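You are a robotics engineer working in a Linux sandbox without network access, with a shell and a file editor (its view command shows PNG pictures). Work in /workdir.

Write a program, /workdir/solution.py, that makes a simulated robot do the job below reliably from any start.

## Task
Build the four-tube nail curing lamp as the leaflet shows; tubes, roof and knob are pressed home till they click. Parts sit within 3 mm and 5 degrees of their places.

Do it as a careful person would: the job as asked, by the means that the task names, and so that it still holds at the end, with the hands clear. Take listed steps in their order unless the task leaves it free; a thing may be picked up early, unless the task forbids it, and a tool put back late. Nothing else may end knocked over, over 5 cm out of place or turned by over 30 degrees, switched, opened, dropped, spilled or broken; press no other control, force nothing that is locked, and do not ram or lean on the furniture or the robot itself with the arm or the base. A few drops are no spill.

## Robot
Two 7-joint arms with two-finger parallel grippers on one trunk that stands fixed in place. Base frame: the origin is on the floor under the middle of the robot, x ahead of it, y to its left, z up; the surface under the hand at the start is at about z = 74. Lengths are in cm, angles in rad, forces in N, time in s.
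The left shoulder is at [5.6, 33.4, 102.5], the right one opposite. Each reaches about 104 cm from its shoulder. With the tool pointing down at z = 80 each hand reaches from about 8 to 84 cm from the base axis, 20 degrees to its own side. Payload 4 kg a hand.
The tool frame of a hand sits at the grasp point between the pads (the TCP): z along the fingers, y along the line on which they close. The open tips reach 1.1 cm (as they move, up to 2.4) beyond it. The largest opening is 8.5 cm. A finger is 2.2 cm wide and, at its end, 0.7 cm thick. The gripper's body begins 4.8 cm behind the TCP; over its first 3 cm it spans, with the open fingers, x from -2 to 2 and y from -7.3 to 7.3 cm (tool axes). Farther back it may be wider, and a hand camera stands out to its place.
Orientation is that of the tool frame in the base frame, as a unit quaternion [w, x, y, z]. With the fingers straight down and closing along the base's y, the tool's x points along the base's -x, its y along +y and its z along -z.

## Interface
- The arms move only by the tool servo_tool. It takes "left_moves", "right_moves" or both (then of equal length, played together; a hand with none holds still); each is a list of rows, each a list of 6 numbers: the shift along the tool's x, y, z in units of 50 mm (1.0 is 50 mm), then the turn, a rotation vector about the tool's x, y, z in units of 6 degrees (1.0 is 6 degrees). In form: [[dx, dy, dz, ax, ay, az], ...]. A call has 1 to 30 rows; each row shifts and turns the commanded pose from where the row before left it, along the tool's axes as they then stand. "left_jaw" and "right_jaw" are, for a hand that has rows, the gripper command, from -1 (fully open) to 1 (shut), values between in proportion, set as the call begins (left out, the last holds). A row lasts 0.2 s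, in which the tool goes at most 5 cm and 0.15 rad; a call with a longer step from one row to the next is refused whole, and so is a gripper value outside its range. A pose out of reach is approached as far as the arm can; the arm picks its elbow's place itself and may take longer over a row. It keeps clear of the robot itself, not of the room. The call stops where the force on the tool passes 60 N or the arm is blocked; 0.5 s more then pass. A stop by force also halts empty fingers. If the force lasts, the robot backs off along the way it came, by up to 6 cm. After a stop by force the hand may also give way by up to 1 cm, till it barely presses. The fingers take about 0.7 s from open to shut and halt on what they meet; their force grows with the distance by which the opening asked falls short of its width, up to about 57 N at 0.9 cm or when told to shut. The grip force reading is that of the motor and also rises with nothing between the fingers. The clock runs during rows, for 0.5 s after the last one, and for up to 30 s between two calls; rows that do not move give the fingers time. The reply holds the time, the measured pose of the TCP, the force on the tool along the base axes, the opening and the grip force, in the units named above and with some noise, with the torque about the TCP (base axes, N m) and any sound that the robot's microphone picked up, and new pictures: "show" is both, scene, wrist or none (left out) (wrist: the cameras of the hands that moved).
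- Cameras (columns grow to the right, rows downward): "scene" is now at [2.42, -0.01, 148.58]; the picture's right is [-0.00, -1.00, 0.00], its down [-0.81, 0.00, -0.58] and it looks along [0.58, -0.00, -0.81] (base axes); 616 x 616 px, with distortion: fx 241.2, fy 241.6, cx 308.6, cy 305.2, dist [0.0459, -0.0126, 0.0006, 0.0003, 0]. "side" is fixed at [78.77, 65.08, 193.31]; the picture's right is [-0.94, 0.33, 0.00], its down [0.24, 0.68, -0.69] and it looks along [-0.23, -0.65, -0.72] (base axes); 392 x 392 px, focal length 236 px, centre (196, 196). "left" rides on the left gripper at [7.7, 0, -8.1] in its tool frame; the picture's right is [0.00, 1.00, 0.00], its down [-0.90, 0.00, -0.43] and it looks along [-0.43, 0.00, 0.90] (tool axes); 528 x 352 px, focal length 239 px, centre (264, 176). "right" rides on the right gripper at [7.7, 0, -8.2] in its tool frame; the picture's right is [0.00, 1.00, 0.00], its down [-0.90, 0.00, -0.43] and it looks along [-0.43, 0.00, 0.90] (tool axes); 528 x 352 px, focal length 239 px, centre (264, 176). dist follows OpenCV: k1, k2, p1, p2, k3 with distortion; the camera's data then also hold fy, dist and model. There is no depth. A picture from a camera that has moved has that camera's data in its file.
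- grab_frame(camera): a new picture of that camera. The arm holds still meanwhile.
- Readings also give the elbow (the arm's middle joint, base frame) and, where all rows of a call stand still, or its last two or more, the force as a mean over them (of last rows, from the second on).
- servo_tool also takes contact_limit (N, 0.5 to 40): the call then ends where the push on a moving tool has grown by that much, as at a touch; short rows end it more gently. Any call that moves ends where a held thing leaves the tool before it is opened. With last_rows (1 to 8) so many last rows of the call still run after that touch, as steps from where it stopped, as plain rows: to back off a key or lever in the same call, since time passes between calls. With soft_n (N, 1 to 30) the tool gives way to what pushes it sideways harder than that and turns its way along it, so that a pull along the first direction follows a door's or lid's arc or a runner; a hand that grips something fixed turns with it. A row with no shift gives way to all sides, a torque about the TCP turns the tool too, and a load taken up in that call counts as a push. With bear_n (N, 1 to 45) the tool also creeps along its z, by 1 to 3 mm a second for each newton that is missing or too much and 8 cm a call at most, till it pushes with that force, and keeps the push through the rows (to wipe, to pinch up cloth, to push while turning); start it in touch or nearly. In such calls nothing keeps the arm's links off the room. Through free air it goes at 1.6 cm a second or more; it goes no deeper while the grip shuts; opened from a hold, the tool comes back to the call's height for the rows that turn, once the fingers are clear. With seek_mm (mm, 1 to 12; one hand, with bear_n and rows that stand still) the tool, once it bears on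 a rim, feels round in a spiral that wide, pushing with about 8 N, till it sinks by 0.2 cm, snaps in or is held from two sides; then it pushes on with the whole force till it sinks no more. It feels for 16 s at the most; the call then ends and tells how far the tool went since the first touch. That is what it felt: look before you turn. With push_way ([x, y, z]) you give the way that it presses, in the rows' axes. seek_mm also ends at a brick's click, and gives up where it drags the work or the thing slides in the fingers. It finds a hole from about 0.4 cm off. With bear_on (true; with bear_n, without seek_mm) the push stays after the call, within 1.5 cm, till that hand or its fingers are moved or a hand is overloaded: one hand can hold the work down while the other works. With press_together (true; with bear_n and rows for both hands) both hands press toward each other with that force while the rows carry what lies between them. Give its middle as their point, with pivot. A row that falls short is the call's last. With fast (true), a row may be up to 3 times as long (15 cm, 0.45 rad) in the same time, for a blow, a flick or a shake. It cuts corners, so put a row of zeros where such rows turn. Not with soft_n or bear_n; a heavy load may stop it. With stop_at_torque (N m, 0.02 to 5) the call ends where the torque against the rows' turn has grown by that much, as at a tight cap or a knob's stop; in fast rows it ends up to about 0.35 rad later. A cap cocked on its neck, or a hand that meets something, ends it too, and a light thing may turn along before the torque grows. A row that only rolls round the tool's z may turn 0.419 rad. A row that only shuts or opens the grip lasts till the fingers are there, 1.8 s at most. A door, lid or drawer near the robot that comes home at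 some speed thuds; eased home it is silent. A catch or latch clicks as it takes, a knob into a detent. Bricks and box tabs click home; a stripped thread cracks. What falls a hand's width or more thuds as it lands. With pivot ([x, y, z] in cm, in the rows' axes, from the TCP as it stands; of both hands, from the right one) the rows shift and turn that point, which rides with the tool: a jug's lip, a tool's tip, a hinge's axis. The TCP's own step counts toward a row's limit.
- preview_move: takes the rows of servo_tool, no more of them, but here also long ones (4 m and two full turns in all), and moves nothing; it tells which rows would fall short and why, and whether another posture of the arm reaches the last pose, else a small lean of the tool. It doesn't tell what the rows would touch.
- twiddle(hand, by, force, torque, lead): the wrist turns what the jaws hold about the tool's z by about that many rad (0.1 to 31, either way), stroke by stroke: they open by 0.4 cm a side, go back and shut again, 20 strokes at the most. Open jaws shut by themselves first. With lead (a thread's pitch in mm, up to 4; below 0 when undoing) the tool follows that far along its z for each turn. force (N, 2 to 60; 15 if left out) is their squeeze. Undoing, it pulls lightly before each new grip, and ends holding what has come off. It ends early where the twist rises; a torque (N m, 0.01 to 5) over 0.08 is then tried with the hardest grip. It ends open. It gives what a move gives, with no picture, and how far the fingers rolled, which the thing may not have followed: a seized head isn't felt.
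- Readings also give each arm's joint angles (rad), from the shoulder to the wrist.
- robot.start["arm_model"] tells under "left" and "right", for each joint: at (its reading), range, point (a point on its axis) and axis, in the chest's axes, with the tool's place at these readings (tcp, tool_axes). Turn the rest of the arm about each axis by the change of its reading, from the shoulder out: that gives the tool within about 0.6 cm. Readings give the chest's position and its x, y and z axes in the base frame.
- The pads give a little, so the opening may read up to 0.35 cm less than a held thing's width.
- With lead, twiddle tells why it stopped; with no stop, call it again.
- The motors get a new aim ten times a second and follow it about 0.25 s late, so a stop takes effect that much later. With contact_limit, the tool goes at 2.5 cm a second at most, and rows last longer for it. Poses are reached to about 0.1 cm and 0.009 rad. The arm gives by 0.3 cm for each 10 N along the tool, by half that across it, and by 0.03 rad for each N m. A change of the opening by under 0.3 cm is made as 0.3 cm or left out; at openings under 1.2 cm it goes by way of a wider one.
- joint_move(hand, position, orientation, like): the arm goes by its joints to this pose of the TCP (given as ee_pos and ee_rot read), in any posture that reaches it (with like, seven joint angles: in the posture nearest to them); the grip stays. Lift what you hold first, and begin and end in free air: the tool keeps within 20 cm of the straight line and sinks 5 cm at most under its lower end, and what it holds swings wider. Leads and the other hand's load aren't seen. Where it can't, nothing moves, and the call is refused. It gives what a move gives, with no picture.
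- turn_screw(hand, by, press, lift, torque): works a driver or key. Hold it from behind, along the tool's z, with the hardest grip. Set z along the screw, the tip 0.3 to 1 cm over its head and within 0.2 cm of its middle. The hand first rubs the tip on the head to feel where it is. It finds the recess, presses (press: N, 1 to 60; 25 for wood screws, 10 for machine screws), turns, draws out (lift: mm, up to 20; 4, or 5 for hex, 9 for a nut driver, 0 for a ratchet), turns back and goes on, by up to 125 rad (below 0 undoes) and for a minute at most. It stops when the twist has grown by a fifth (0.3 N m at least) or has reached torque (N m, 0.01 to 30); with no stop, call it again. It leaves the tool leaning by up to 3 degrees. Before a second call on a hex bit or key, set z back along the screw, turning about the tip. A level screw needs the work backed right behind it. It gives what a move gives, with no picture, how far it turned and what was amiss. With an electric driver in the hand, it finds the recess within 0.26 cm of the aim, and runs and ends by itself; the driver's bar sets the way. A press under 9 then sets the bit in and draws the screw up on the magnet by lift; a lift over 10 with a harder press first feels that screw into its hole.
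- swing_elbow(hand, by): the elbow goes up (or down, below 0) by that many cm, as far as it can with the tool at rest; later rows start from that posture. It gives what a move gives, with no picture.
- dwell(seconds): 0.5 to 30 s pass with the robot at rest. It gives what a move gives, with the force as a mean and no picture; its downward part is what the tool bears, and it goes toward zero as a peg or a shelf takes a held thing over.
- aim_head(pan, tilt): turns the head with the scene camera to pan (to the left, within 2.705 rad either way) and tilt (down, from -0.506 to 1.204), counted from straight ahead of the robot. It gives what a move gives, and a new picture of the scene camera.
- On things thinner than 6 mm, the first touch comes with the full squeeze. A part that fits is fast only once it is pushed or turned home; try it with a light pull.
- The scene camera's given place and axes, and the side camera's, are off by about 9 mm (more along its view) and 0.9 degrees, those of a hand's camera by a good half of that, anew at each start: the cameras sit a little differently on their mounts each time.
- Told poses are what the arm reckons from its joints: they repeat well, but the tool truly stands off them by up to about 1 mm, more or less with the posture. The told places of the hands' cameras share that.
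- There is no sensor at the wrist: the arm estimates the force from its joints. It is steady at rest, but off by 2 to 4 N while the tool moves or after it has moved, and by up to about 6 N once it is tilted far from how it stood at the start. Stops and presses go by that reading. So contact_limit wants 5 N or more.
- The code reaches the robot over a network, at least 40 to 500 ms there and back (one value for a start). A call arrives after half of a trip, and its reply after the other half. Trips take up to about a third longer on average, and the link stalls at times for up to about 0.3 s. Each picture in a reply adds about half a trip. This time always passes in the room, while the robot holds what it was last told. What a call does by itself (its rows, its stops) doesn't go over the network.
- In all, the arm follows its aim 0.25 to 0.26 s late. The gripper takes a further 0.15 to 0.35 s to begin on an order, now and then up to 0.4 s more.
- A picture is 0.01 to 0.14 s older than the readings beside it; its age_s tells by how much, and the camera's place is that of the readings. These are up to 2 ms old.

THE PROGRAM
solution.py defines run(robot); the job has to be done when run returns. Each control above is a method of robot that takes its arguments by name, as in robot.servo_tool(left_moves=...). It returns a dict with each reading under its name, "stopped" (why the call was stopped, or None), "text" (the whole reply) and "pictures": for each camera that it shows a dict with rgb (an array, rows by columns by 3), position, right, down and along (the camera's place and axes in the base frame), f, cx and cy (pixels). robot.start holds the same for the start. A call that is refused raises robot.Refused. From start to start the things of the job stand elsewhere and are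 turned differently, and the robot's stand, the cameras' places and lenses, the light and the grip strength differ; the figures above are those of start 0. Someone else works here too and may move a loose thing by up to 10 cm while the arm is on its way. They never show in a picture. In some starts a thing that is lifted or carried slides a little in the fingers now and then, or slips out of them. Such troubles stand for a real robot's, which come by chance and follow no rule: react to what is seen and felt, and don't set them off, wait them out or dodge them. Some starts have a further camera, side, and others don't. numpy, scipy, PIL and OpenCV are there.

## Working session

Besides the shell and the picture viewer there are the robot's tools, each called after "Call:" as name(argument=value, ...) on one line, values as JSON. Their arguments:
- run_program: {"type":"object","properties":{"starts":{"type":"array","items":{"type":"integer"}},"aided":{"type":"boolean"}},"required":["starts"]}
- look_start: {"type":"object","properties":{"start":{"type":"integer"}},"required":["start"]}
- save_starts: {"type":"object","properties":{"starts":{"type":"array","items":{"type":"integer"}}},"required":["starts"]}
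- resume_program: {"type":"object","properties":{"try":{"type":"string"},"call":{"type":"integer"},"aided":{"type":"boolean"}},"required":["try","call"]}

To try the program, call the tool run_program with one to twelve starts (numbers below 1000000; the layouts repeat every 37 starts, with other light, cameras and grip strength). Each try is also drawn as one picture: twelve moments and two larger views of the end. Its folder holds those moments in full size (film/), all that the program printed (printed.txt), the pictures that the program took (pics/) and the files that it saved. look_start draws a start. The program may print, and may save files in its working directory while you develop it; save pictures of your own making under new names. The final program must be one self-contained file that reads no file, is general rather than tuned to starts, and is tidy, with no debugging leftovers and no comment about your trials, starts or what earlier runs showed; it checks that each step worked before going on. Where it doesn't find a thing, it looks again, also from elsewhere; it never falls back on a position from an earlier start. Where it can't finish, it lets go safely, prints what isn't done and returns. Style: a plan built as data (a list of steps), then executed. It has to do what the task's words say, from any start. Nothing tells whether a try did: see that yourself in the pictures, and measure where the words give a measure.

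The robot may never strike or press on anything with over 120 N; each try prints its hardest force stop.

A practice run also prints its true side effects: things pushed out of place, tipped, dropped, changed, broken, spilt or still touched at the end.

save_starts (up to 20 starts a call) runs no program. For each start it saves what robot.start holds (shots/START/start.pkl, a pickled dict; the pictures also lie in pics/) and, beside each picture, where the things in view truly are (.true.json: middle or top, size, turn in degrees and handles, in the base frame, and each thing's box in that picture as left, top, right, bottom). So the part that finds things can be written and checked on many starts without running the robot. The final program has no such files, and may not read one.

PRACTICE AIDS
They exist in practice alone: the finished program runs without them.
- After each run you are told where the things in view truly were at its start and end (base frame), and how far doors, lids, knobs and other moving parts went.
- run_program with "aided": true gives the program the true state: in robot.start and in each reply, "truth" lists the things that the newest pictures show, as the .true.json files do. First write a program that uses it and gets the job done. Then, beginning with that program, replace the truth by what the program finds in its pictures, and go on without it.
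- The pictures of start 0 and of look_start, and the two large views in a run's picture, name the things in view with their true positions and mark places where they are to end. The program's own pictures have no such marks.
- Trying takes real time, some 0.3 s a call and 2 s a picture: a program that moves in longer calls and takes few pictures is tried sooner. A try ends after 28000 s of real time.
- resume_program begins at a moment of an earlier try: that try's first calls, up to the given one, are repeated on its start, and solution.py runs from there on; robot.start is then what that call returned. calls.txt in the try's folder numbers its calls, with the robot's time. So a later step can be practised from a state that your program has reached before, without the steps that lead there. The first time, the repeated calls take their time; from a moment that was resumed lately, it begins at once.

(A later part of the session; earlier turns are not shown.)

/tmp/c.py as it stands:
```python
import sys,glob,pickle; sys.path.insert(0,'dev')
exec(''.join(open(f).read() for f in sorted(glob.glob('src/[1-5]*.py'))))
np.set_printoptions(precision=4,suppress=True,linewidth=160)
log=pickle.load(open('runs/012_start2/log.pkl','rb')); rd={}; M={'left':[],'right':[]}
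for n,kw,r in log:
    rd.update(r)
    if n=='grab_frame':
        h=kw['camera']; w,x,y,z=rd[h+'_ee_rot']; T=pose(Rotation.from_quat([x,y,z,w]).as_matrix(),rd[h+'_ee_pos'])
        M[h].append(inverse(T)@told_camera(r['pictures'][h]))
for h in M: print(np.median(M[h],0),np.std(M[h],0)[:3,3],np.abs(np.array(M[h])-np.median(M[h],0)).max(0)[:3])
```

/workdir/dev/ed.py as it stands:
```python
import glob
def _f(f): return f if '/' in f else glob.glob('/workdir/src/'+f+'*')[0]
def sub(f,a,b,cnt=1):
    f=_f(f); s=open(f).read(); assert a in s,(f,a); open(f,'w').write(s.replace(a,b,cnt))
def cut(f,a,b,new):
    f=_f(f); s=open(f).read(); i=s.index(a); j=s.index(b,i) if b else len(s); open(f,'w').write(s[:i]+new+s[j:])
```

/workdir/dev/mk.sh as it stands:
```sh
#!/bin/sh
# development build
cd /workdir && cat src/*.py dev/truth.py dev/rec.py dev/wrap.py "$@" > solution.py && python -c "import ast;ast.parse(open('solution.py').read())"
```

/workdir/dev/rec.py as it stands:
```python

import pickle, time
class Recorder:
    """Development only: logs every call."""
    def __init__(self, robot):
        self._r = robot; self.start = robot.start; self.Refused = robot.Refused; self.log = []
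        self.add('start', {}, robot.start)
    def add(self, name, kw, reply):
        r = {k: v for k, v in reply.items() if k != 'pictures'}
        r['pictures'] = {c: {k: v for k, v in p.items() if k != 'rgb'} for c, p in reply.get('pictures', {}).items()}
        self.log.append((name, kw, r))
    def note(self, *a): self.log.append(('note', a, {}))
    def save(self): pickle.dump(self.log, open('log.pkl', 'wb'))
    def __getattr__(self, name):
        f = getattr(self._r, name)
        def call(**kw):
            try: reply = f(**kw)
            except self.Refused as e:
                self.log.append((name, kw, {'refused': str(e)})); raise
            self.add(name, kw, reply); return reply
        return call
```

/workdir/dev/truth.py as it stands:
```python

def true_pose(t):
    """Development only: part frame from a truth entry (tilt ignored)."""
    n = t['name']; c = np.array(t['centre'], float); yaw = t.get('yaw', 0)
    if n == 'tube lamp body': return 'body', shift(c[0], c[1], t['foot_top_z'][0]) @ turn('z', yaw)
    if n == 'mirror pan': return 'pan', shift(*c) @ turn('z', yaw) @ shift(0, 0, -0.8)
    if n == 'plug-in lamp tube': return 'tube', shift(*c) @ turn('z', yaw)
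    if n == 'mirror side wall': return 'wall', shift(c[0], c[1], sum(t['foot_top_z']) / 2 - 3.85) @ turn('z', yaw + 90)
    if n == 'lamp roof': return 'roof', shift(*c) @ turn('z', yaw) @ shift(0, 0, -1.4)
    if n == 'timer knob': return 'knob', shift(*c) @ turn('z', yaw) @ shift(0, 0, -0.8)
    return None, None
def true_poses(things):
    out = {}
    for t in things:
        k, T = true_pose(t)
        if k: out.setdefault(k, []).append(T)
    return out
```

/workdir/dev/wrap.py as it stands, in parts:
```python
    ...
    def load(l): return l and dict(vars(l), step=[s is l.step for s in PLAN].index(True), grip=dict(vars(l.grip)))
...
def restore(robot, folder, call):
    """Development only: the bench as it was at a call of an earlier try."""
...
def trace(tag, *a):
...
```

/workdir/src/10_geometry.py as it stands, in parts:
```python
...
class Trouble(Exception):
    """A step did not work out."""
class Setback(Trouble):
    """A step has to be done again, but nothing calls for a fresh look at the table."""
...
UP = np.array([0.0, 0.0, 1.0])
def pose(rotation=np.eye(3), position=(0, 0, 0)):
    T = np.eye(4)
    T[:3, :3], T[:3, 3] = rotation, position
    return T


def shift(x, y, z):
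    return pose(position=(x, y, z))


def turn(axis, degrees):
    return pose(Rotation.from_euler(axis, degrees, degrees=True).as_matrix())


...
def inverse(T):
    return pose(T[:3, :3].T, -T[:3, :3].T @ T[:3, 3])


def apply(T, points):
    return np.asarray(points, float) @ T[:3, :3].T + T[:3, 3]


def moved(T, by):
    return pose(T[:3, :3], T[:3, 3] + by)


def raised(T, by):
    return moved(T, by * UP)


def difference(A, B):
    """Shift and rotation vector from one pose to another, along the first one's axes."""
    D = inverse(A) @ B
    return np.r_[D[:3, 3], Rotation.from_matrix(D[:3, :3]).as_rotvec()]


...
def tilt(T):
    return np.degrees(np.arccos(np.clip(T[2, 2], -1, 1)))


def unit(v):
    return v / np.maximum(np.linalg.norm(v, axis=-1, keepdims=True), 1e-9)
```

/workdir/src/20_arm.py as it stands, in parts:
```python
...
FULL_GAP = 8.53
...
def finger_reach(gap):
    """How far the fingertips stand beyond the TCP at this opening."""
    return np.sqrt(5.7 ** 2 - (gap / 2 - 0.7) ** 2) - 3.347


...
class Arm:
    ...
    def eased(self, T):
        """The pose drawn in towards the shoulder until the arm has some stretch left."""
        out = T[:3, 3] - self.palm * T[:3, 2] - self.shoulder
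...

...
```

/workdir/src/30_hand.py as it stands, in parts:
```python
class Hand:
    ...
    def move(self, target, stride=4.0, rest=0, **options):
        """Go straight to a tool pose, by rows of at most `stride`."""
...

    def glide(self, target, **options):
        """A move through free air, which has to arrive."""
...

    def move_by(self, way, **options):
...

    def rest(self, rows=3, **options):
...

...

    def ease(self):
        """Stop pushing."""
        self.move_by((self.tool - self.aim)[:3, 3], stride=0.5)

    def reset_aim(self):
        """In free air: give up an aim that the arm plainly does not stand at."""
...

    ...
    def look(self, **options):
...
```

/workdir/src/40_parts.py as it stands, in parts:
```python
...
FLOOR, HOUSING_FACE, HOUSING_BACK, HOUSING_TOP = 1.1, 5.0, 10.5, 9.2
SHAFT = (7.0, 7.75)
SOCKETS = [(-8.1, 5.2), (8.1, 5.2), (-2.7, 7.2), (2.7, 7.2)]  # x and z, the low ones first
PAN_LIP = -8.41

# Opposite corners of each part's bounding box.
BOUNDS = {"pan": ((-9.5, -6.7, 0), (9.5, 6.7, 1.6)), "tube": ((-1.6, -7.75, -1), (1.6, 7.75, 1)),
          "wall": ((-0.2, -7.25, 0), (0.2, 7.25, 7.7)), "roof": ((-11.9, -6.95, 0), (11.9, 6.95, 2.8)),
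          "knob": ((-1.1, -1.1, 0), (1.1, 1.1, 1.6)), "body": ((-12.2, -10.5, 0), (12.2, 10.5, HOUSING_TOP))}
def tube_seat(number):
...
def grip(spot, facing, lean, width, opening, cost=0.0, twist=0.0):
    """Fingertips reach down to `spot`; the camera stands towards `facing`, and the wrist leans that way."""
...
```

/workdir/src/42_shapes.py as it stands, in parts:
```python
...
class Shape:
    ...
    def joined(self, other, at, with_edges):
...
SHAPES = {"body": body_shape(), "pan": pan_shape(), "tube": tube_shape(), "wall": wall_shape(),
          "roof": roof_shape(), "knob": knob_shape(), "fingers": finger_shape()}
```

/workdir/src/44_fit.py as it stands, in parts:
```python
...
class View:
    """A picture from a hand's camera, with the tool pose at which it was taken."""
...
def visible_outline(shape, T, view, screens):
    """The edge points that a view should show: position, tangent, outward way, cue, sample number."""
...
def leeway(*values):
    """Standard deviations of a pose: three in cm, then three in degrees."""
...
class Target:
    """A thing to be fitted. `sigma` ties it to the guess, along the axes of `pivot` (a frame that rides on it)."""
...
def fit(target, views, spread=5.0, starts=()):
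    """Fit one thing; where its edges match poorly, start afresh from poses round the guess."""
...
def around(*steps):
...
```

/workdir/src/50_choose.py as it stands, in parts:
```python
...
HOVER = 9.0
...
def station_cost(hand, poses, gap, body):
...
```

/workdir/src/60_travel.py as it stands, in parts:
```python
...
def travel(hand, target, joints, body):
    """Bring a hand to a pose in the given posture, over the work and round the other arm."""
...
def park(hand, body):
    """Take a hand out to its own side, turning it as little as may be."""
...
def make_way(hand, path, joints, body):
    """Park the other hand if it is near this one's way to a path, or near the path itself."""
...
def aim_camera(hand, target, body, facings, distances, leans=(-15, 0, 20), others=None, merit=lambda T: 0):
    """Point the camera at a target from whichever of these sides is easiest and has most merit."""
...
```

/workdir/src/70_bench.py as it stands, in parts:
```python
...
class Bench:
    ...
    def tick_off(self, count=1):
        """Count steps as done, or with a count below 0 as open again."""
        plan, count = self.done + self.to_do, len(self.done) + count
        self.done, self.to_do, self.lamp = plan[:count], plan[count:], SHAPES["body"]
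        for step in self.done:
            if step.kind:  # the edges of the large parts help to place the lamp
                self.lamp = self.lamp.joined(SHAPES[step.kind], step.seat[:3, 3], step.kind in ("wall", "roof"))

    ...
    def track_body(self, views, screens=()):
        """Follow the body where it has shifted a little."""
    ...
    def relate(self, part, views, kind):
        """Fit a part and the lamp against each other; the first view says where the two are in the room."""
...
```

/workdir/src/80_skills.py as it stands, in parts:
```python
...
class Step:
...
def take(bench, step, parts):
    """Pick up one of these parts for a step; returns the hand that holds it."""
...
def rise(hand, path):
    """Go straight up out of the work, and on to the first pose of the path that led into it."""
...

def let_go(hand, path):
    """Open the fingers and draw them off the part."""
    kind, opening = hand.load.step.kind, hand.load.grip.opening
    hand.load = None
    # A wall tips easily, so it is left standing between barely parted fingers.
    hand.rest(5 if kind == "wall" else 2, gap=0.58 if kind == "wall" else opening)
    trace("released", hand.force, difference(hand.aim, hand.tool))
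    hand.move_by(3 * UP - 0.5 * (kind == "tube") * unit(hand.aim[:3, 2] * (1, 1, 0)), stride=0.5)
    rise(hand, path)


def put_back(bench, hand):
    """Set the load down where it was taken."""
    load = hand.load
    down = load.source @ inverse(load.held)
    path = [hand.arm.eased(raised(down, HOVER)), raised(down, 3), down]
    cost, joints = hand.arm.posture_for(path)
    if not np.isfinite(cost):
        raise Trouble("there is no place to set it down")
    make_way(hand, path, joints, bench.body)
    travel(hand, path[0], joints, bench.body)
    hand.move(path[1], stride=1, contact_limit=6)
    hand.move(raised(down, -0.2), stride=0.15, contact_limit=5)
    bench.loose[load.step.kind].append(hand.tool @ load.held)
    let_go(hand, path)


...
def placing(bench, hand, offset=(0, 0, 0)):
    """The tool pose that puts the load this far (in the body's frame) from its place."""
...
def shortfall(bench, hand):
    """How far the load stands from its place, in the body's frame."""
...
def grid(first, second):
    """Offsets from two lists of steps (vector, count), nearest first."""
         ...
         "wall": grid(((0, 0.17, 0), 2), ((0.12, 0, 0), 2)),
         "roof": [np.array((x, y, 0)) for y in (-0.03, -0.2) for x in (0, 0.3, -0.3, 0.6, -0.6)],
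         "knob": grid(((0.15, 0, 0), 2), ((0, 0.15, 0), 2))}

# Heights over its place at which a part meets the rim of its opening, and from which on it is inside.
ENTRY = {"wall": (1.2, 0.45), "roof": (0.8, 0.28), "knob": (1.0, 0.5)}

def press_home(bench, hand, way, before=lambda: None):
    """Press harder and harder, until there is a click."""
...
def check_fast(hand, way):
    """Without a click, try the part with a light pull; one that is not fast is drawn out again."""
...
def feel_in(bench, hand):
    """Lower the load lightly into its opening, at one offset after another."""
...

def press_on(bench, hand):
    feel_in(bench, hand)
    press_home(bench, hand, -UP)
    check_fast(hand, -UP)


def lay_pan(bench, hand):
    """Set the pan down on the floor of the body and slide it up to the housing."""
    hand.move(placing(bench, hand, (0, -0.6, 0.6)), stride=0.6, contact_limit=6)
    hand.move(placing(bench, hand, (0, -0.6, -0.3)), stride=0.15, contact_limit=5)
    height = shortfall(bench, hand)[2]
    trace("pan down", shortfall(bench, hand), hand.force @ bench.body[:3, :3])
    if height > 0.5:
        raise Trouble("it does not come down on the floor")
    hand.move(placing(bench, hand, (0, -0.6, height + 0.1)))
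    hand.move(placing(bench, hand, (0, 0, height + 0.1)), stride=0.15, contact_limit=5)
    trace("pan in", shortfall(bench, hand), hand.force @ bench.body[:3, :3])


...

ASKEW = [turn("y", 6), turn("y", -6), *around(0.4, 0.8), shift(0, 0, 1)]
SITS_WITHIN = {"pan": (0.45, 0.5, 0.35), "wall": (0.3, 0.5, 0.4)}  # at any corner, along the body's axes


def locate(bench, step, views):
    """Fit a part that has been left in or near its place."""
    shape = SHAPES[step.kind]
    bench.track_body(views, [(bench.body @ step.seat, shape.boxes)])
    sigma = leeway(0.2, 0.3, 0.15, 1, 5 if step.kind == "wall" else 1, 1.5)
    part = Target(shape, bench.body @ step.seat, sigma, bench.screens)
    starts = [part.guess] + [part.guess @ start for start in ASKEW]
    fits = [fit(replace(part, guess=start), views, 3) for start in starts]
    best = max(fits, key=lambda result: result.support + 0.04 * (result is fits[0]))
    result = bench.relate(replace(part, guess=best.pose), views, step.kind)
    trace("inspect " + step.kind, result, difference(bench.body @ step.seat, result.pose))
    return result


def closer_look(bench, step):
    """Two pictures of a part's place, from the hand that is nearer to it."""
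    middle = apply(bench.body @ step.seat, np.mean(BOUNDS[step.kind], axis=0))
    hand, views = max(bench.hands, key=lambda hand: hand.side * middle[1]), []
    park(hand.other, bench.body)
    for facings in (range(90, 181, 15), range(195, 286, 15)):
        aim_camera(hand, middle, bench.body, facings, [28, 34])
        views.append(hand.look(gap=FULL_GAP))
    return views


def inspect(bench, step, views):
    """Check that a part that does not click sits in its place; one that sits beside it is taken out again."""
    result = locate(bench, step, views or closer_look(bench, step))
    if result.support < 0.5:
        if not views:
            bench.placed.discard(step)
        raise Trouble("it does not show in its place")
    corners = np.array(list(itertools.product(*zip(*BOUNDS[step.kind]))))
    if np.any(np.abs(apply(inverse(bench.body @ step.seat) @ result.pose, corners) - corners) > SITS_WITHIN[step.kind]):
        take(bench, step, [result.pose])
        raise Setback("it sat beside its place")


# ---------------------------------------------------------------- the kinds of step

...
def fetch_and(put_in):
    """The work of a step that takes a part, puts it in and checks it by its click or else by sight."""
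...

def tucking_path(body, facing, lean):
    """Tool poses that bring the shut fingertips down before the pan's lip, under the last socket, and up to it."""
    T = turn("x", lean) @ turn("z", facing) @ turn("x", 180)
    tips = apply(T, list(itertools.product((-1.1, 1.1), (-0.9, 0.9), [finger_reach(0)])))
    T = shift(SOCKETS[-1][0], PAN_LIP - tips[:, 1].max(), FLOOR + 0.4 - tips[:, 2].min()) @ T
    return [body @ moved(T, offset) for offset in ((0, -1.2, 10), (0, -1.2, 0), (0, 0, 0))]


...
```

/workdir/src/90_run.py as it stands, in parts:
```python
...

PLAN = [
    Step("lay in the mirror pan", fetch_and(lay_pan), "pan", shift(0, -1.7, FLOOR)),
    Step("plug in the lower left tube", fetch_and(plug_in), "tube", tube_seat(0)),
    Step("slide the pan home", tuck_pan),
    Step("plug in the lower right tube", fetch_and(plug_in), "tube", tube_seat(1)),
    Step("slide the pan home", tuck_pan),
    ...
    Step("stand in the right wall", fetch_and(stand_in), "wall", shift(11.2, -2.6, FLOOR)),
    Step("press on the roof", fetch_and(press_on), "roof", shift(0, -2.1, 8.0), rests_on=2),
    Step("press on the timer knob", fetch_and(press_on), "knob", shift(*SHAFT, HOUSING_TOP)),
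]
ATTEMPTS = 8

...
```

```bash
cd /workdir && python - <<'E'
exec(open('/workdir/dev/ed.py').read())
sub('30','''    def ease(self):''','''    def seek(self, way):
        """Bear lightly along a way and feel round in a spiral until the load sinks in."""
        self.rest(bear_n=10, seek_mm=5, push_way=(self.aim[:3, :3].T @ way).tolist())
        self.aim = moved(self.aim, (self.tool - self.aim)[:3, 3])

    def ease(self):''')
sub('80','''for x in (0, 0.3, -0.3, 0.6, -0.6)],
         "knob": grid(((0.15, 0, 0), 2), ((0, 0.15, 0), 2))}''','''for x in (0, 0.3, -0.3, 0.6, -0.6)]}''')
sub('80','''ENTRY = {"wall": (1.2, 0.45), "roof": (0.8, 0.28), "knob": (1.0, 0.5)}''','''ENTRY = {"wall": (1.2, 0.45), "roof": (0.8, 0.28), "knob": (1.0, 0.5)}''')
cut('80','def press_on(','def lay_pan','''def press_on_roof(bench, hand):
    feel_in(bench, hand)
    press_home(bench, hand, -UP)
    check_fast(hand, -UP)


def press_on_knob(bench, hand):
    rim, inside = ENTRY["knob"]
    hand.move(placing(bench, hand, (rim + 0.1) * UP), stride=0.3)
    hand.seek(-UP)
    trace("seek", shortfall(bench, hand), hand.readings["stopped"], hand.clicked)
    if shortfall(bench, hand)[2] > inside and not hand.clicked:
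        raise Trouble("it does not find the shaft")
    press_home(bench, hand, -UP)
    check_fast(hand, -UP)


''')
sub('90','fetch_and(press_on), "roof"','fetch_and(press_on_roof), "roof"')
sub('90','fetch_and(press_on), "knob"','fetch_and(press_on_knob), "knob"')
sub('70','''            if step.kind:  # the edges of the large parts help to place the lamp
                self.lamp = self.lamp.joined(SHAPES[step.kind], step.seat[:3, 3], step.kind in ("wall", "roof"))''','''            if step.kind:  # the roof hides much of the body, so its own edges help to place the lamp
                self.lamp = self.lamp.joined(SHAPES[step.kind], step.seat[:3, 3], step.kind == "roof")''')
cut('80','def tucking_path',None,'''def reach_in(bench, paths, gap):
    """Of these (cost, path) pairs, start on the one that either hand follows most easily; returns hand and path."""
    options = []
    for hand, (cost, path) in itertools.product(bench.hands, paths):
        path = [hand.arm.eased(path[0]), *path[1:]]
        more, joints = station_cost(hand, path, gap, bench.body)
        if np.isfinite(more):
            options.append((cost + more + 0.3 * np.abs(joints - hand.joints).max(), hand, path, joints))
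    if not options:
        raise Trouble("no hand reaches it")
    _, hand, path, joints = min(options, key=lambda option: option[0])
    hand.rest(1, gap=gap)
    make_way(hand, path, joints, bench.body)
    travel(hand, path[0], joints, bench.body)
    return hand, path


def tucking_path(body, facing, lean):
    """Tool poses that bring the shut fingertips down before the pan's lip, under the last socket, and up to it."""
    T = turn("x", lean) @ turn("z", facing) @ turn("x", 180)
    tips = apply(T, list(itertools.product((-1.1, 1.1), (-0.9, 0.9), [finger_reach(0)])))
    T = shift(SOCKETS[-1][0], PAN_LIP - tips[:, 1].max(), FLOOR + 0.4 - tips[:, 2].min()) @ T
    return [body @ moved(T, offset) for offset in ((0, -1.2, 10), (0, -1.2, 0), (0, 0, 0))]


def tuck_pan(bench, _):
    """A tube's click jolts the pan forward: slide it back up to the housing."""
    bench.track_body([hand.look() for hand in bench.hands])
    hand, path = reach_in(bench, [(((lean - 14) / 12) ** 2, tucking_path(bench.body, facing, lean))
                                  for facing in range(0, 360, 90) for lean in (5, 12, 20)], gap=0)
    way = bench.body[:3, 1]
    hand.glide(path[1], stride=0.6, contact_limit=8)
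    hand.move(moved(path[2], 0.3 * way), stride=0.15)
    short = way @ (path[2] - hand.tool)[:3, 3]
    trace("tucked", hand.name, round(short, 2), hand.force @ bench.body[:3, :3])
    hand.move(path[1], stride=0.6)
    hand.glide(path[0], stride=2.5)
    if not -0.25 < short < 0.4:
        raise Trouble("it is not felt to come up against the housing")


def righting_path(wall, facing, lean):
    """Tool poses that bring the fingers down astride a wall's front corner, which the roof leaves free."""
    T = wall @ grip((0, -7.8, 5.6), facing, -np.sign(facing) * lean, WALL_PLAY, 0, 0).tool
    return [raised(T, HOVER), raised(T, 3.5), T]


def right_wall(bench, step):
    """Close the fingers loosely round a wall that leans, so that it stands upright in its groove."""
    hand, path = reach_in(bench, [((lean / 12) ** 2, righting_path(bench.body @ step.seat, facing, lean))
                                  for facing in (90, -90) for lean in (0, 8, 16)], gap=2.8)
    hand.glide(path[1], stride=2)
    hand.glide(path[2], stride=0.5, contact_limit=6)
    hand.rest(6, gap=WALL_PLAY)
    hand.glide(path[1], stride=0.4)
    hand.glide(path[0], stride=2)
    return hand, path
''')
sub('80','gap=0.58 if kind','gap=WALL_PLAY if kind')
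sub('40','PAN_LIP = -8.41','PAN_LIP = -8.41\nWALL_PLAY = 0.58  # an opening of the fingers that steadies a wall without holding it')
E
cat > dev/e_wall.py <<'E'

def _wall(robot, b, side):
    th = next(r['truth'] for n, k, r in robot.log[::-1] if r.get('truth'))
    B = true_poses(th).get('body', [b.body])[0]
    for t in th:
        c = apply(inverse(B), t['centre'])
        if 'wall' in t['name'] and c[0] * side > 5: return '%5.2f %5.2f t%d' % (c[0] - side * 11.2, c[1] + 2.6, t['tilt'])
def experiment(robot):
    b = restore(robot, '028_start62', CALL); step = [s for s in PLAN if s.kind == 'wall'][0]
    b.track_body(closer_look(b, step)); trace('start', _wall(robot, b, -1))
    hand, path = right_wall(b, step); trace('righted', hand.name, _wall(robot, b, -1))
    x = b.body[:3, 0]
    for i in range(24):
        variant, way = i % 3, (1 if ROOF or (i // 3) % 2 else -1)
        hand.glide(path[1], gap=2.8); hand.reset_aim(); hand.glide(path[2], stride=0.6)
        hand.rest(1, gap=1.3); hand.move(moved(path[2], x * way * 1.0), stride=0.3); hand.rest(1, gap=3.6); hand.move(path[2], stride=0.4); hand.rest(1, gap=2.8)
        tipped = _wall(robot, b, -1)
        hand.rest(6, gap=WALL_PLAY); caged = _wall(robot, b, -1); g = hand.gap; f = hand.force @ b.body[:3, :3]
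        if variant == 1: hand.rest(2, gap=2.8)
        if variant == 2: hand.move(moved(path[2], -1.2 * b.body[:3, 1]), stride=0.15)
        hand.move_by(3.5 * UP, stride=0.4); hand.rest(8)
        trace('trial', variant, way, tipped, '| caged', caged, g, f, '| left', _wall(robot, b, -1))
    hand.glide(path[0])
E
(echo "CALL,ROOF=463,True" > /tmp/c.py; sh dev/mk.sh dev/e_wall.py /tmp/c.py)
```

```text
(no output)
```

Call:
resume_program(try="028_start62", call=463, aided=true)

```text
start 62: the program ran to its end; ended at 1597 s after 272 calls; force stops 0; side effects: none; picture: runs/030_start62/film.png
truly, at the start (base frame, cm): tube lamp body middle [56.7, -12.6, 79.1], turned 92.0 degrees; mirror pan middle [51.1, -39.3, 76.2], turned 101.0 degrees; mirror side wall middle [71.0, 21.0, 78.6], turned -90.0 degrees; mirror side wall middle [76.0, 21.0, 78.6], turned -90.0 degrees; plug-in lamp tube middle [58.7, 27.0, 75.8], turned -90.0 degrees; plug-in lamp tube middle [58.7, 21.5, 75.8], turned -90.0 degrees; plug-in lamp tube middle [58.7, 16.0, 75.8], turned -90.0 degrees; plug-in lamp tube middle [58.7, 10.5, 75.8], turned -90.0 degrees; lamp roof middle [68.8, -44.3, 76.2], turned -91.0 degrees; timer knob middle [73.5, 7.5, 75.6], turned -90.0 degrees; lamp tube board middle [63.5, 16.5, 75.2], turned -90.0 degrees
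truly, at the end (base frame, cm): tube lamp body middle [55.7, -12.9, 79.1], turned 93.0 degrees; mirror pan middle [57.5, -12.9, 75.9], turned 93.0 degrees; mirror side wall middle [58.8, -24.0, 78.9], turned -177.0 degrees; mirror side wall middle [57.8, -1.6, 78.9], turned 3.0 degrees; lamp roof middle [57.8, -12.8, 83.4], turned -87.0 degrees; lamp cover board middle [61.6, -44.2, 74.7], turned -91.0 degrees; tube lamp leaflet middle [93.7, -16.6, 87.3], turned -80.0 degrees; lamp tube board middle [63.5, 16.5, 75.2], turned -90.0 degrees
```

```bash
cd /workdir && cat runs/030_start62/out.txt | cut -c1-170
```

```text
463 1068.3 route left 1 11.8 0.8 
464 1071.4 route right 1 56.6 2.5 
466 1081.0 route right 1 56.2 1.5 
468 1087.8   kept body sup 0.59 n485 ERR [-0.07  0.06  0.00] -0.3
468 1087.8   shifted body sup 0.70 n490 ERR [-0.06 -0.07 -0.01] -0.5
468 1087.8 start -0.05  0.09 t0 
469 1090.9 route right 1 58.4 0.3 
475 1103.2 righted right -0.05  0.09 t0 
485 1122.4 trial 0 1  0.25  0.07 t6 | caged -0.05  0.09 t0 0.48 [-0.02 -0.50 -0.90] | left -0.05  0.09 t0 
496 1143.1 trial 1 1  0.25  0.07 t6 | caged -0.05  0.09 t0 0.61 [-1.32 -0.34  0.20] | left -0.05  0.09 t0 
507 1164.3 trial 2 1  0.25  0.07 t6 | caged -0.05  0.09 t0 0.63 [-0.79  0.23  0.80] | left -0.05  0.09 t0 
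517 1183.7 trial 0 1  0.25  0.07 t6 | caged -0.05  0.09 t0 0.48 [-0.22 -0.39 -1.20] | left -0.05  0.09 t0 
528 1204.2 trial 1 1  0.25  0.07 t6 | caged -0.05  0.09 t0 0.61 [-1.70 -0.03  0.10] | left -0.05  0.09 t0 
539 1225.5 trial 2 1  0.25  0.07 t6 | caged -0.05  0.09 t0 0.63 [-0.40  0.12 -0.70] | left -0.05  0.09 t0 
549 1244.7 trial 0 1  0.25  0.07 t6 | caged -0.05  0.09 t0 0.53 [ 0.29 -0.21 -1.10] | left -0.05  0.09 t0 
560 1265.6 trial 1 1  0.25  0.07 t6 | caged -0.05  0.09 t0 0.63 [-0.13 -0.70  0.40] | left -0.05  0.09 t0 
571 1287.0 trial 2 1  0.25  0.07 t6 | caged -0.15  0.09 t0 0.53 [-0.75  1.13 -0.30] | left -0.05  0.09 t0 
581 1306.0 trial 0 1  0.25  0.07 t6 | caged -0.05  0.09 t0 0.48 [ 0.26 -1.01 -0.90] | left -0.05  0.09 t0 
592 1326.5 trial 1 1  0.25  0.07 t6 | caged -0.05  0.09 t0 0.61 [-0.20  0.01 -0.50] | left -0.05  0.09 t0 
603 1348.0 trial 2 1  0.25  0.07 t6 | caged -0.05  0.09 t0 0.61 [-0.98  0.54 -0.50] | left -0.05  0.09 t0 
613 1367.4 trial 0 1  0.25  0.07 t6 | caged -0.05  0.09 t0 0.63 [-0.49  0.22 -0.80] | left -0.05  0.09 t0 
624 1388.4 trial 1 1  0.25  0.07 t6 | caged -0.05  0.09 t0 0.48 [-0.16 -1.29  0.20] | left -0.05  0.09 t0 
635 1409.7 trial 2 1  0.25  0.07 t6 | caged -0.15  0.09 t1 0.61 [-1.09  0.25 -0.90] | left -0.05  0.09 t0 
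645 1428.7 trial 0 1  0.25  0.07 t6 | caged -0.05  0.09 t0 0.61 [-1.38  0.56 -1.50] | left -0.05  0.09 t0 
656 1449.4 trial 1 1  0.25  0.07 t6 | caged -0.05  0.09 t0 0.63 [ 0.19 -0.21  0.00] | left -0.05  0.09 t0 
667 1470.8 trial 2 1  0.25  0.07 t6 | caged -0.05  0.09 t0 0.53 [ 0.48 -0.42 -0.40] | left -0.05  0.09 t0 
677 1490.2 trial 0 1  0.25  0.07 t6 | caged -0.05  0.09 t0 0.48 [-0.71 -0.17 -1.00] | left -0.05  0.09 t0 
688 1511.7 trial 1 1  0.25  0.07 t6 | caged -0.05  0.09 t0 0.61 [ 0.18 -0.41 -0.90] | left -0.05  0.09 t0 
699 1532.8 trial 2 1  0.25  0.07 t6 | caged -0.05  0.09 t0 0.63 [-0.73 -0.57 -0.80] | left -0.05  0.09 t0 
709 1552.0 trial 0 1  0.25  0.07 t6 | caged -0.05  0.09 t0 0.67 [-0.43 -0.58  0.10] | left -0.05  0.09 t0 
720 1572.3 trial 1 1  0.25  0.07 t6 | caged -0.05  0.09 t0 0.57 [-0.79  0.33 -1.30] | left -0.05  0.09 t0 
731 1593.6 trial 2 1  0.25  0.07 t6 | caged -0.05  0.09 t0 0.61 [-1.04 -0.96 -0.10] | left -0.05  0.09 t0 
```

```bash
cd /workdir && (echo "CALL,ROOF=392,False" > /tmp/c.py; sh dev/mk.sh dev/e_wall.py /tmp/c.py)
```

```text
(no output)
```

Call:
resume_program(try="028_start62", call=392, aided=true)

```text
start 62: the program ran to its end; ended at 1440 s after 272 calls; force stops 0; side effects: none; picture: runs/031_start62/film.png
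truly, at the start (base frame, cm): tube lamp body middle [56.7, -12.6, 79.1], turned 92.0 degrees; mirror pan middle [51.1, -39.3, 76.2], turned 101.0 degrees; mirror side wall middle [71.0, 21.0, 78.6], turned -90.0 degrees; mirror side wall middle [76.0, 21.0, 78.6], turned -90.0 degrees; plug-in lamp tube middle [58.7, 27.0, 75.8], turned -90.0 degrees; plug-in lamp tube middle [58.7, 21.5, 75.8], turned -90.0 degrees; plug-in lamp tube middle [58.7, 16.0, 75.8], turned -90.0 degrees; plug-in lamp tube middle [58.7, 10.5, 75.8], turned -90.0 degrees; lamp roof middle [68.8, -44.3, 76.2], turned -91.0 degrees; timer knob middle [73.5, 7.5, 75.6], turned -90.0 degrees; lamp tube board middle [63.5, 16.5, 75.2], turned -90.0 degrees
truly, at the end (base frame, cm): tube lamp body middle [55.7, -12.9, 79.1], turned 93.0 degrees; mirror pan middle [57.5, -12.9, 75.9], turned 93.0 degrees; mirror side wall middle [58.8, -24.1, 79.0], turned -177.0 degrees; mirror side wall middle [57.8, -1.6, 78.9], turned 3.0 degrees; plug-in lamp tube middle [56.9, -4.8, 79.2], turned 93.0 degrees; plug-in lamp tube middle [57.2, -10.2, 81.2], turned 93.0 degrees; plug-in lamp tube middle [57.4, -15.5, 81.2], turned 93.0 degrees; plug-in lamp tube middle [57.7, -20.9, 79.2], turned 93.0 degrees; lamp roof middle [68.8, -44.3, 76.2], turned -91.0 degrees; timer knob middle [73.5, 7.5, 75.6], turned -90.0 degrees; lamp cover board middle [61.6, -44.2, 74.7], turned -91.0 degrees; tube lamp leaflet middle [93.7, -16.6, 87.3], turned -80.0 degrees; lamp tube board middle [63.5, 16.5, 75.2], turned -90.0 degrees
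```

```bash
cd /workdir && cat runs/031_start62/out.txt | cut -c1-170
```

```text
392 912.2 route left 1 6.2 1.1 
393 916.6 route right 1 37.6 1.8 
395 924.2 route right 1 55.2 1.5 
397 931.0   kept body sup 0.66 n331 ERR [-0.07 -0.08 -0.05] -0.4
397 931.0   shifted body sup 0.67 n332 ERR [-0.08 -0.09 -0.05] -0.4
397 931.0 start -0.05  0.09 t0 
398 933.8 route right 1 59.5 0.3 
404 946.1 righted right -0.05  0.09 t0 
414 965.3 trial 0 -1 -0.35  0.10 t6 | caged -0.05  0.09 t1 0.61 [-1.84 -0.92 -0.20] | left -0.05  0.09 t0 
425 986.3 trial 1 -1 -0.35  0.10 t6 | caged -0.05  0.09 t0 0.63 [-1.82 -0.32 -1.20] | left -0.35  0.10 t6 
436 1007.7 trial 2 -1 -0.35  0.10 t6 | caged -0.05  0.09 t0 0.57 [-1.19  0.35 -1.20] | left -0.05  0.09 t0 
446 1026.6 trial 0 1  0.25  0.07 t6 | caged -0.05  0.09 t1 0.57 [-0.69  0.33 -0.60] | left -0.05  0.09 t0 
457 1047.2 trial 1 1  0.25  0.07 t6 | caged -0.05  0.09 t0 0.53 [-0.71 -0.27 -0.70] | left  0.25  0.07 t6 
468 1068.5 trial 2 1  0.25  0.07 t6 | caged  0.05  0.08 t1 0.67 [-1.40  0.06  0.10] | left  0.25  0.07 t6 
478 1087.9 trial 0 -1 -0.35  0.10 t6 | caged -0.05  0.09 t0 0.57 [-1.52 -0.43 -1.50] | left -0.05  0.09 t0 
489 1108.6 trial 1 -1 -0.35  0.10 t6 | caged -0.05  0.09 t0 0.61 [-1.19  0.15 -1.60] | left -0.05  0.09 t0 
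500 1130.0 trial 2 -1 -0.35  0.10 t6 | caged -0.05  0.09 t0 0.63 [-2.00 -0.01  0.60] | left -0.05  0.09 t0 
510 1149.0 trial 0 1  0.25  0.07 t6 | caged -0.05  0.09 t0 0.67 [ 0.06 -0.90 -0.50] | left -0.05  0.09 t0 
521 1169.9 trial 1 1  0.25  0.07 t6 | caged -0.05  0.09 t0 0.57 [ 0.08 -0.40 -0.90] | left -0.05  0.09 t0 
532 1191.2 trial 2 1  0.25  0.07 t6 | caged -0.05  0.09 t0 0.53 [-1.28  0.56 -0.40] | left -0.25  0.10 t2 
542 1210.6 trial 0 -1 -0.35  0.10 t6 | caged -0.05  0.09 t0 0.63 [-1.44 -0.84 -1.10] | left -0.05  0.09 t0 
553 1230.9 trial 1 -1 -0.35  0.10 t6 | caged -0.05  0.09 t1 0.57 [-2.52 -0.39 -0.30] | left  0.15  0.07 t2 
564 1252.3 trial 2 -1 -0.35  0.10 t6 | caged -0.05  0.09 t0 0.53 [-2.82 -0.47  0.10] | left -0.05  0.09 t0 
574 1271.8 trial 0 1  0.25  0.07 t6 | caged -0.05  0.09 t0 0.53 [-0.80 -0.06 -1.10] | left -0.15  0.09 t2 
585 1292.8 trial 1 1  0.25  0.07 t6 | caged -0.05  0.09 t0 0.63 [-0.72 -0.37 -1.50] | left -0.05  0.09 t0 
596 1314.0 trial 2 1  0.25  0.07 t6 | caged -0.05  0.09 t1 0.48 [-0.70 -0.07 -0.10] | left -0.05  0.09 t0 
606 1333.1 trial 0 -1 -0.35  0.10 t6 | caged  0.05  0.08 t1 0.57 [-1.86 -1.22 -1.00] | left -0.35  0.10 t6 
617 1353.4 trial 1 -1 -0.35  0.10 t6 | caged  0.05  0.08 t1 0.57 [-2.28  0.40 -0.70] | left -0.35  0.10 t6 
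628 1374.8 trial 2 -1 -0.35  0.10 t6 | caged -0.05  0.09 t0 0.53 [-1.25 -1.04 -0.50] | left -0.05  0.09 t0 
638 1393.7 trial 0 1  0.25  0.07 t6 | caged -0.05  0.09 t1 0.48 [-0.62 -0.47  0.00] | left -0.05  0.09 t0 
649 1415.3 trial 1 1  0.25  0.07 t6 | caged -0.05  0.09 t0 0.57 [-0.31 -0.29 -1.60] | left -0.15  0.09 t2 
660 1436.5 trial 2 1  0.25  0.07 t6 | caged -0.05  0.09 t1 0.61 [-0.81 -0.26 -1.30] | left -0.15  0.09 t2 
```

```bash
cd /workdir && cat > dev/e_wall2.py <<'E'

def _wall(robot, b, side):
    th = next(r['truth'] for n, k, r in robot.log[::-1] if r.get('truth'))
    B = true_poses(th).get('body', [b.body])[0]
    for t in th:
        c = apply(inverse(B), t['centre'])
        if 'wall' in t['name'] and c[0] * side > 5: return '%s%d' % ('+' if c[0] - side * 11.2 > 0 else '-' if c[0] - side * 11.2 < -0.1 else ' ', t['tilt'])
def experiment(robot):
    b = restore(robot, '028_start62', 392); step = [s for s in PLAN if s.kind == 'wall'][0]
    b.track_body(closer_look(b, step)); trace('start', _wall(robot, b, -1))
    hand, path = right_wall(b, step); trace('righted', hand.name, _wall(robot, b, -1))
    x = b.body[:3, 0]
    for i in range(32):
        variant, way = i % 4, (1 if (i // 4) % 2 else -1)
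        hand.glide(path[1], gap=2.8); hand.reset_aim(); hand.glide(path[2], stride=0.6)
        hand.move(moved(path[2], x * way * 1.6), stride=0.3); hand.move(path[2], stride=0.6)
        tipped = _wall(robot, b, -1); seq = []
        if variant in (1, 3): hand.rest(1, gap=0)
        hand.rest(25 if variant == 2 else 6, gap=WALL_PLAY); seq.append(_wall(robot, b, -1))
        if variant >= 2:
            hand.move_by(1.6 * UP, stride=0.3); seq.append(_wall(robot, b, -1)); hand.move_by(1.9 * UP, stride=0.07)
        else: hand.move_by(3.5 * UP, stride=0.4)
        seq.append('|')
        for _ in range(5):
            seq.append(_wall(robot, b, -1)); hand.rest(1)
        hand.rest(20); seq.append(_wall(robot, b, -1))
        trace('trial', variant, way, tipped, ':', ' '.join(seq), hand.gap)
    hand.glide(path[0])
E
sh dev/mk.sh dev/e_wall2.py
```

```text
(no output)
```

Call:
resume_program(try="028_start62", call=392, aided=true)

```text
start 62: the program ran to its end; ended at 1825 s after 432 calls; force stops 0; side effects: none; picture: runs/032_start62/film.png
truly, at the start (base frame, cm): tube lamp body middle [56.7, -12.6, 79.1], turned 92.0 degrees; mirror pan middle [51.1, -39.3, 76.2], turned 101.0 degrees; mirror side wall middle [71.0, 21.0, 78.6], turned -90.0 degrees; mirror side wall middle [76.0, 21.0, 78.6], turned -90.0 degrees; plug-in lamp tube middle [58.7, 27.0, 75.8], turned -90.0 degrees; plug-in lamp tube middle [58.7, 21.5, 75.8], turned -90.0 degrees; plug-in lamp tube middle [58.7, 16.0, 75.8], turned -90.0 degrees; plug-in lamp tube middle [58.7, 10.5, 75.8], turned -90.0 degrees; lamp roof middle [68.8, -44.3, 76.2], turned -91.0 degrees; timer knob middle [73.5, 7.5, 75.6], turned -90.0 degrees; lamp tube board middle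 [63.5, 16.5, 75.2], turned -90.0 degrees
truly, at the end (base frame, cm): tube lamp body middle [55.7, -12.9, 79.1], turned 92.0 degrees; mirror pan middle [57.5, -12.9, 75.9], turned 92.0 degrees; mirror side wall middle [58.8, -24.0, 78.9], turned -177.0 degrees; mirror side wall middle [57.8, -1.6, 78.9], turned 3.0 degrees; plug-in lamp tube middle [57.0, -4.8, 79.2], turned 92.0 degrees; plug-in lamp tube middle [57.2, -10.2, 81.2], turned 92.0 degrees; plug-in lamp tube middle [57.4, -15.6, 81.2], turned 92.0 degrees; plug-in lamp tube middle [57.7, -21.0, 79.2], turned 92.0 degrees; lamp roof middle [68.8, -44.3, 76.2], turned -91.0 degrees; timer knob middle [73.5, 7.5, 75.6], turned -90.0 degrees; lamp cover board middle [61.6, -44.2, 74.7], turned -91.0 degrees; tube lamp leaflet middle [93.7, -16.6, 87.3], turned -80.0 degrees; lamp tube board middle [63.5, 16.5, 75.2], turned -90.0 degrees
```

```bash
cd /workdir && grep -v route runs/032_start62/out.txt | cut -c1-170 | sort -k4,4 -s
```

```text
397 931.0 start  0 
416 968.5 trial 0 -1 -6 :  1 | -6 -6 -6 -6 -6 -6 0.57 
468 1078.0 trial 0 1 +6 :  0 |  0  0  0  0  0  0 0.61 
520 1187.5 trial 0 -1 -6 :  1 |  0  0  0  0  0  0 0.48 
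572 1297.0 trial 0 1 +6 :  1 |  0  0  0  0  0  0 0.61 
624 1406.2 trial 0 -1 -6 :  0 |  0  0  0  0  0  0 0.61 
676 1515.8 trial 0 1 +6 :  0 |  0  0  0  0  0  0 0.53 
728 1625.0 trial 0 -1 -6 : -2 |  0  0  0  0  0  0 0.67 
780 1735.1 trial 0 1 +6 :  0 |  0  0  0  0  0  0 0.61 
429 992.8 trial 1 -1 -6 :  0 |  0  0  0  0  0  0 0.61 
481 1102.0 trial 1 1 +6 :  0 |  0  0  0  0  0  0 0.61 
533 1211.7 trial 1 -1 -6 :  0 |  0  0  0  0  0  0 0.53 
585 1321.0 trial 1 1 +6 :  0 | +6 +6 +6 +6 +6 +6 0.53 
637 1430.3 trial 1 -1 -6 :  0 | -6 -6 -6 -6 -6 -6 0.53 
689 1539.7 trial 1 1 +6 :  0 |  0  0  0  0  0  0 0.61 
741 1649.4 trial 1 -1 -6 :  0 | +6 +6 +6 +6 +6 +6 0.53 
793 1759.4 trial 1 1 +6 :  0 |  0  0  0  0  0  0 0.57 
442 1025.2 trial 2 -1 -6 :  1  0 |  0  0  0  0  0  0 0.61 
494 1134.5 trial 2 1 +6 :  0  0 |  0  0  0  0  0  0 0.61 
546 1244.2 trial 2 -1 -6 :  1  0 |  0  0  0  0  0  0 0.63 
598 1353.5 trial 2 1 +6 :  0  0 |  0  0  0  0  0  0 0.63 
650 1462.9 trial 2 -1 -6 :  1  0 |  0  0  0  0  0  0 0.63 
702 1572.0 trial 2 1 +6 :  0  0 |  0  0  0  0  0  0 0.61 
754 1682.3 trial 2 -1 -6 :  1  0 |  0  0  0  0  0  0 0.48 
806 1792.0 trial 2 1 +6 :  0  0 |  0  0  0  0  0  0 0.57 
456 1055.2 trial 3 -1 -6 : -2  0 |  0  0  0  0  0  0 0.61 
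508 1164.5 trial 3 1 +6 :  0  0 |  0  0  0  0  0  0 0.53 
560 1274.4 trial 3 -1 -6 :  0  0 |  0  0  0  0  0  0 0.53 
612 1383.5 trial 3 1 +6 : -1  0 |  0  0  0  0  0  0 0.61 
664 1493.1 trial 3 -1 -6 : +1  0 |  0  0  0  0  0  0 0.67 
716 1602.4 trial 3 1 +6 : -0 -0 | -0 -0 -0 -0 -0 -0 0.63 
768 1712.3 trial 3 -1 -6 :  0  0 |  0  0  0  0  0  0 0.61 
820 1822.0 trial 3 1 +6 :  0  0 |  0  0  0  0  0  0 0.57 
397 931.0   kept body sup 0.66 n331 ERR [-0.08 -0.07 -0.05] -0.4
397 931.0   shifted body sup 0.66 n331 ERR [-0.09 -0.07 -0.05] -0.4
404 945.9 righted right -6 
```

```bash
cd /workdir && python - <<'E'
exec(open('/workdir/dev/ed.py').read())
cut('80','def let_go(','def put_back','''def creep_off(hand):
    """A wall tips at the least jolt, so the fingers barely part and then leave it very slowly."""
    hand.rest(6, gap=WALL_PLAY)
    hand.move_by(1.3 * UP, stride=0.3)
    hand.move_by(2 * UP, stride=0.07)


def let_go(hand, path):
    """Open the fingers and draw them off the part."""
    load, hand.load = hand.load, None
    if load.step.kind == "wall":
        creep_off(hand)
    else:
        hand.rest(2, gap=load.grip.opening)
        hand.move_by(3 * UP - 0.5 * (load.step.kind == "tube") * unit(hand.aim[:3, 2] * (1, 1, 0)), stride=0.5)
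    rise(hand, path)


''')
cut('80','ASKEW = ','# ---------------------------------------------------------------- the kinds of step','''ASKEW = [turn("y", 6), turn("y", -6), *around(0.4, 0.8), shift(0, 0, 1)]
SITS_WITHIN = {"pan": (0.45, 0.5, 0.35), "wall": (0.3, 0.5, 0.4)}  # at any corner, along the body's axes


def surroundings(bench, step):
    """The boxes of the lamp that can hide a part that sits in it."""
    own = SHAPES[step.kind].boxes[0] + step.seat[:3, 3]
    return [(bench.body, np.array([box for box in bench.lamp.boxes if not np.allclose(box, own)]))]


def locate(bench, step, views, sigma, starts):
    """Fit a part that has been left in or near its place; its pose is given from that place."""
    shape = SHAPES[step.kind]
    bench.track_body(views, [(bench.body @ step.seat, shape.boxes)])
    part = Target(shape, bench.body @ step.seat, sigma, surroundings(bench, step))
    fits = [fit(replace(part, guess=part.guess @ start), views, 3) for start in [pose(), *starts]]
    trace("  starts", np.array([f.support for f in fits]))
    best = max(fits, key=lambda result: result.support + 0.04 * (result is fits[0]))
    result = bench.relate(replace(part, guess=best.pose), views, step.kind)
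    trace("inspect " + step.kind, result, difference(bench.body @ step.seat, result.pose))
    return replace(result, pose=inverse(bench.body @ step.seat) @ result.pose)


def sits_well(kind, offset):
    corners = np.array(list(itertools.product(*zip(*BOUNDS[kind]))))
    return np.all(np.abs(apply(offset, corners) - corners) < SITS_WITHIN[kind])


def closer_look(bench, step):
    """Two pictures of a part's place from the nearer hand, taken from where a shift to the side shows best."""
    place, shape = bench.body @ step.seat, SHAPES[step.kind]
    middle = apply(place, np.mean(BOUNDS[step.kind], axis=0) - (0, 3, 0))
    hand, views = max(bench.hands, key=lambda hand: hand.side * middle[1]), []
    hand.rest(1, gap=FULL_GAP)
    park(hand.other, bench.body)

    def merit(T):
        view = View(hand, hand.sample, T, hand.gap)
        across = visible_outline(shape, place, view, surroundings(bench, step) + view.screens)[2]
        alike = sum(np.linalg.norm((view.camera - other.camera)[:3, 3]) < 15 for other in views)
        return 1.2 * np.sqrt(np.sum(across[:, 0] ** 2)) - 10 * alike

    for _ in range(2):
        aim_camera(hand, middle, bench.body, range(0, 360, 15), (26, 32), (0, 15, 30, 40), merit=merit)
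        views.append(hand.look())
    return views


def inspect(bench, step, views):
    """Check that a part that does not click sits in its place; one that sits beside it is taken out again."""
    sigma = leeway(0.2, 0.3, 0.15, 1, 5 if step.kind == "wall" else 1, 1.5)
    result = locate(bench, step, views or closer_look(bench, step), sigma, ASKEW)
    if result.support < 0.5:
        if not views:
            bench.placed.discard(step)
        raise Trouble("it does not show in its place")
    if not sits_well(step.kind, result.pose):
        take(bench, step, [bench.body @ step.seat @ result.pose])
        raise Setback("it sat beside its place")


''')
cut('80','def right_wall(',None,'''def right_wall(bench, wall):
    """Close the fingers loosely round a wall that leans, so that it stands upright in its groove."""
    hand, path = reach_in(bench, [((lean / 12) ** 2, righting_path(bench.body @ wall.seat, facing, lean))
                                  for facing in (90, -90) for lean in (0, 8, 16)], gap=2.8)
    try:
        hand.glide(path[1], stride=2)
        hand.glide(path[2], stride=0.5, contact_limit=6)
        creep_off(hand)
    finally:
        rise(hand, path)
    return hand, path


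def lean_of(bench, wall):
    result = locate(bench, wall, closer_look(bench, wall), leeway(0.04, 0.2, 0.04, 0.2, 2, 0.2),
                    [turn("y", angle) for angle in (-6, -3, 3, 6)])
    if result.support < 0.4:
        raise Trouble("it does not show in its groove")
    return tilt(result.pose)


def keep_upright(wall):
    """The work of a step that looks whether a wall has tipped in its groove, and if so rights it."""
    def work(bench, _):
        if lean_of(bench, wall) > 2.5:
            right_wall(bench, wall)
            raise Setback("it had tipped")
    return work
''')
cut('90','PLAN = [','ATTEMPTS','''LEFT_WALL = Step("stand in the left wall", fetch_and(stand_in), "wall", shift(-11.2, -2.6, FLOOR))
RIGHT_WALL = Step("stand in the right wall", fetch_and(stand_in), "wall", shift(11.2, -2.6, FLOOR))
PLAN = [
    Step("lay in the mirror pan", fetch_and(lay_pan), "pan", shift(0, -1.7, FLOOR)),
    Step("plug in the lower left tube", fetch_and(plug_in), "tube", tube_seat(0)),
    Step("slide the pan home", tuck_pan),
    Step("plug in the lower right tube", fetch_and(plug_in), "tube", tube_seat(1)),
    Step("slide the pan home", tuck_pan),
    Step("plug in the upper left tube", fetch_and(plug_in), "tube", tube_seat(2)),
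    Step("slide the pan home", tuck_pan),
    Step("plug in the upper right tube", fetch_and(plug_in), "tube", tube_seat(3)),
    LEFT_WALL,
    RIGHT_WALL,
    Step("check the right wall", keep_upright(RIGHT_WALL)),
    Step("check the left wall", keep_upright(LEFT_WALL)),
    Step("press on the roof", fetch_and(press_on_roof), "roof", shift(0, -2.1, 8.0), rests_on=2),
    Step("press on the timer knob", fetch_and(press_on_knob), "knob", shift(*SHAFT, HOUSING_TOP)),
    Step("check the left wall under the roof", keep_upright(LEFT_WALL)),
    Step("check the right wall under the roof", keep_upright(RIGHT_WALL)),
]
''')
E
cat > dev/e_lean.py <<'E'

def _wall(robot, b, side):
    th = next(r['truth'] for n, k, r in robot.log[::-1] if r.get('truth'))
    B = true_poses(th).get('body', [b.body])[0]
    for t in th:
        c = apply(inverse(B), t['centre'])
        if 'wall' in t['name'] and c[0] * side > 5: return '%5.2f t%d' % (c[0] - side * 11.2, t['tilt'])
def experiment(robot):
    b = restore(robot, RUN, CALL); b.tick_off(len(PLAN) - len(b.done) if ROOF else 10 - len(b.done))
    for side, wall in ((-1, LEFT_WALL), (1, RIGHT_WALL)):
        def look(tag):
            try: l = '%.1f' % lean_of(b, wall)
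            except Trouble as e: l = str(e)
            trace('LEAN', tag, side, l, 'true', _wall(robot, b, side))
        look('first')
        for way in ((-side,) if ROOF else (1, -1)):
            hand, path = reach_in(b, [((lean / 12) ** 2, righting_path(b.body @ wall.seat, facing, lean)) for facing in (90, -90) for lean in (0, 8, 16)], gap=2.8)
            hand.glide(path[1]); hand.glide(path[2], stride=0.6)
            hand.move(moved(path[2], b.body[:3, 0] * way * 1.7), stride=0.3); hand.move(moved(path[2], b.body[:3, 0] * way * 0.3), stride=0.6); rise(hand, path)
            look('tipped')
        right_wall(b, wall); look('righted')
E
for r in 028_start44 028_start72 028_start64; do grep -n "=====" runs/$r/out.txt | tail -3; done
(echo "RUN,CALL,ROOF='028_start62',463,True" > /tmp/c.py; sh dev/mk.sh dev/e_lean.py /tmp/c.py)
```

```text
200:309 682.7 ===== press on the roof 
224:342 747.7 ===== press on the timer knob 
249:387 824.5 ===== [] 
194:304 637.3 ===== press on the roof 
218:336 715.7 ===== press on the timer knob 
240:369 775.0 ===== [] 
195:307 696.1 ===== press on the roof 
217:337 750.4 ===== press on the timer knob 
238:368 809.1 ===== [] 
```

Call:
resume_program(try="028_start62", call=463, aided=true)

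```text
start 62: the program ran to its end; ended at 1249 s after 66 calls; force stops 0; side effects: none; picture: runs/033_start62/film.png
truly, at the start (base frame, cm): tube lamp body middle [56.7, -12.6, 79.1], turned 92.0 degrees; mirror pan middle [51.1, -39.3, 76.2], turned 101.0 degrees; mirror side wall middle [71.0, 21.0, 78.6], turned -90.0 degrees; mirror side wall middle [76.0, 21.0, 78.6], turned -90.0 degrees; plug-in lamp tube middle [58.7, 27.0, 75.8], turned -90.0 degrees; plug-in lamp tube middle [58.7, 21.5, 75.8], turned -90.0 degrees; plug-in lamp tube middle [58.7, 16.0, 75.8], turned -90.0 degrees; plug-in lamp tube middle [58.7, 10.5, 75.8], turned -90.0 degrees; lamp roof middle [68.8, -44.3, 76.2], turned -91.0 degrees; timer knob middle [73.5, 7.5, 75.6], turned -90.0 degrees; lamp tube board middle [63.5, 16.5, 75.2], turned -90.0 degrees
truly, at the end (base frame, cm): tube lamp body middle [55.7, -12.9, 79.1], turned 93.0 degrees; mirror pan middle [57.5, -12.9, 75.9], turned 93.0 degrees; mirror side wall middle [58.8, -24.0, 78.9], turned -177.0 degrees; mirror side wall middle [57.8, -1.6, 78.9], turned 2.0 degrees; lamp roof middle [57.8, -12.8, 83.4], turned -87.0 degrees; timer knob middle [47.6, -6.3, 84.0], turned -118.0 degrees; lamp tube board middle [63.5, 16.5, 75.2], turned -90.0 degrees; tube lamp leaflet middle [93.7, -16.6, 87.3], turned -80.0 degrees
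```

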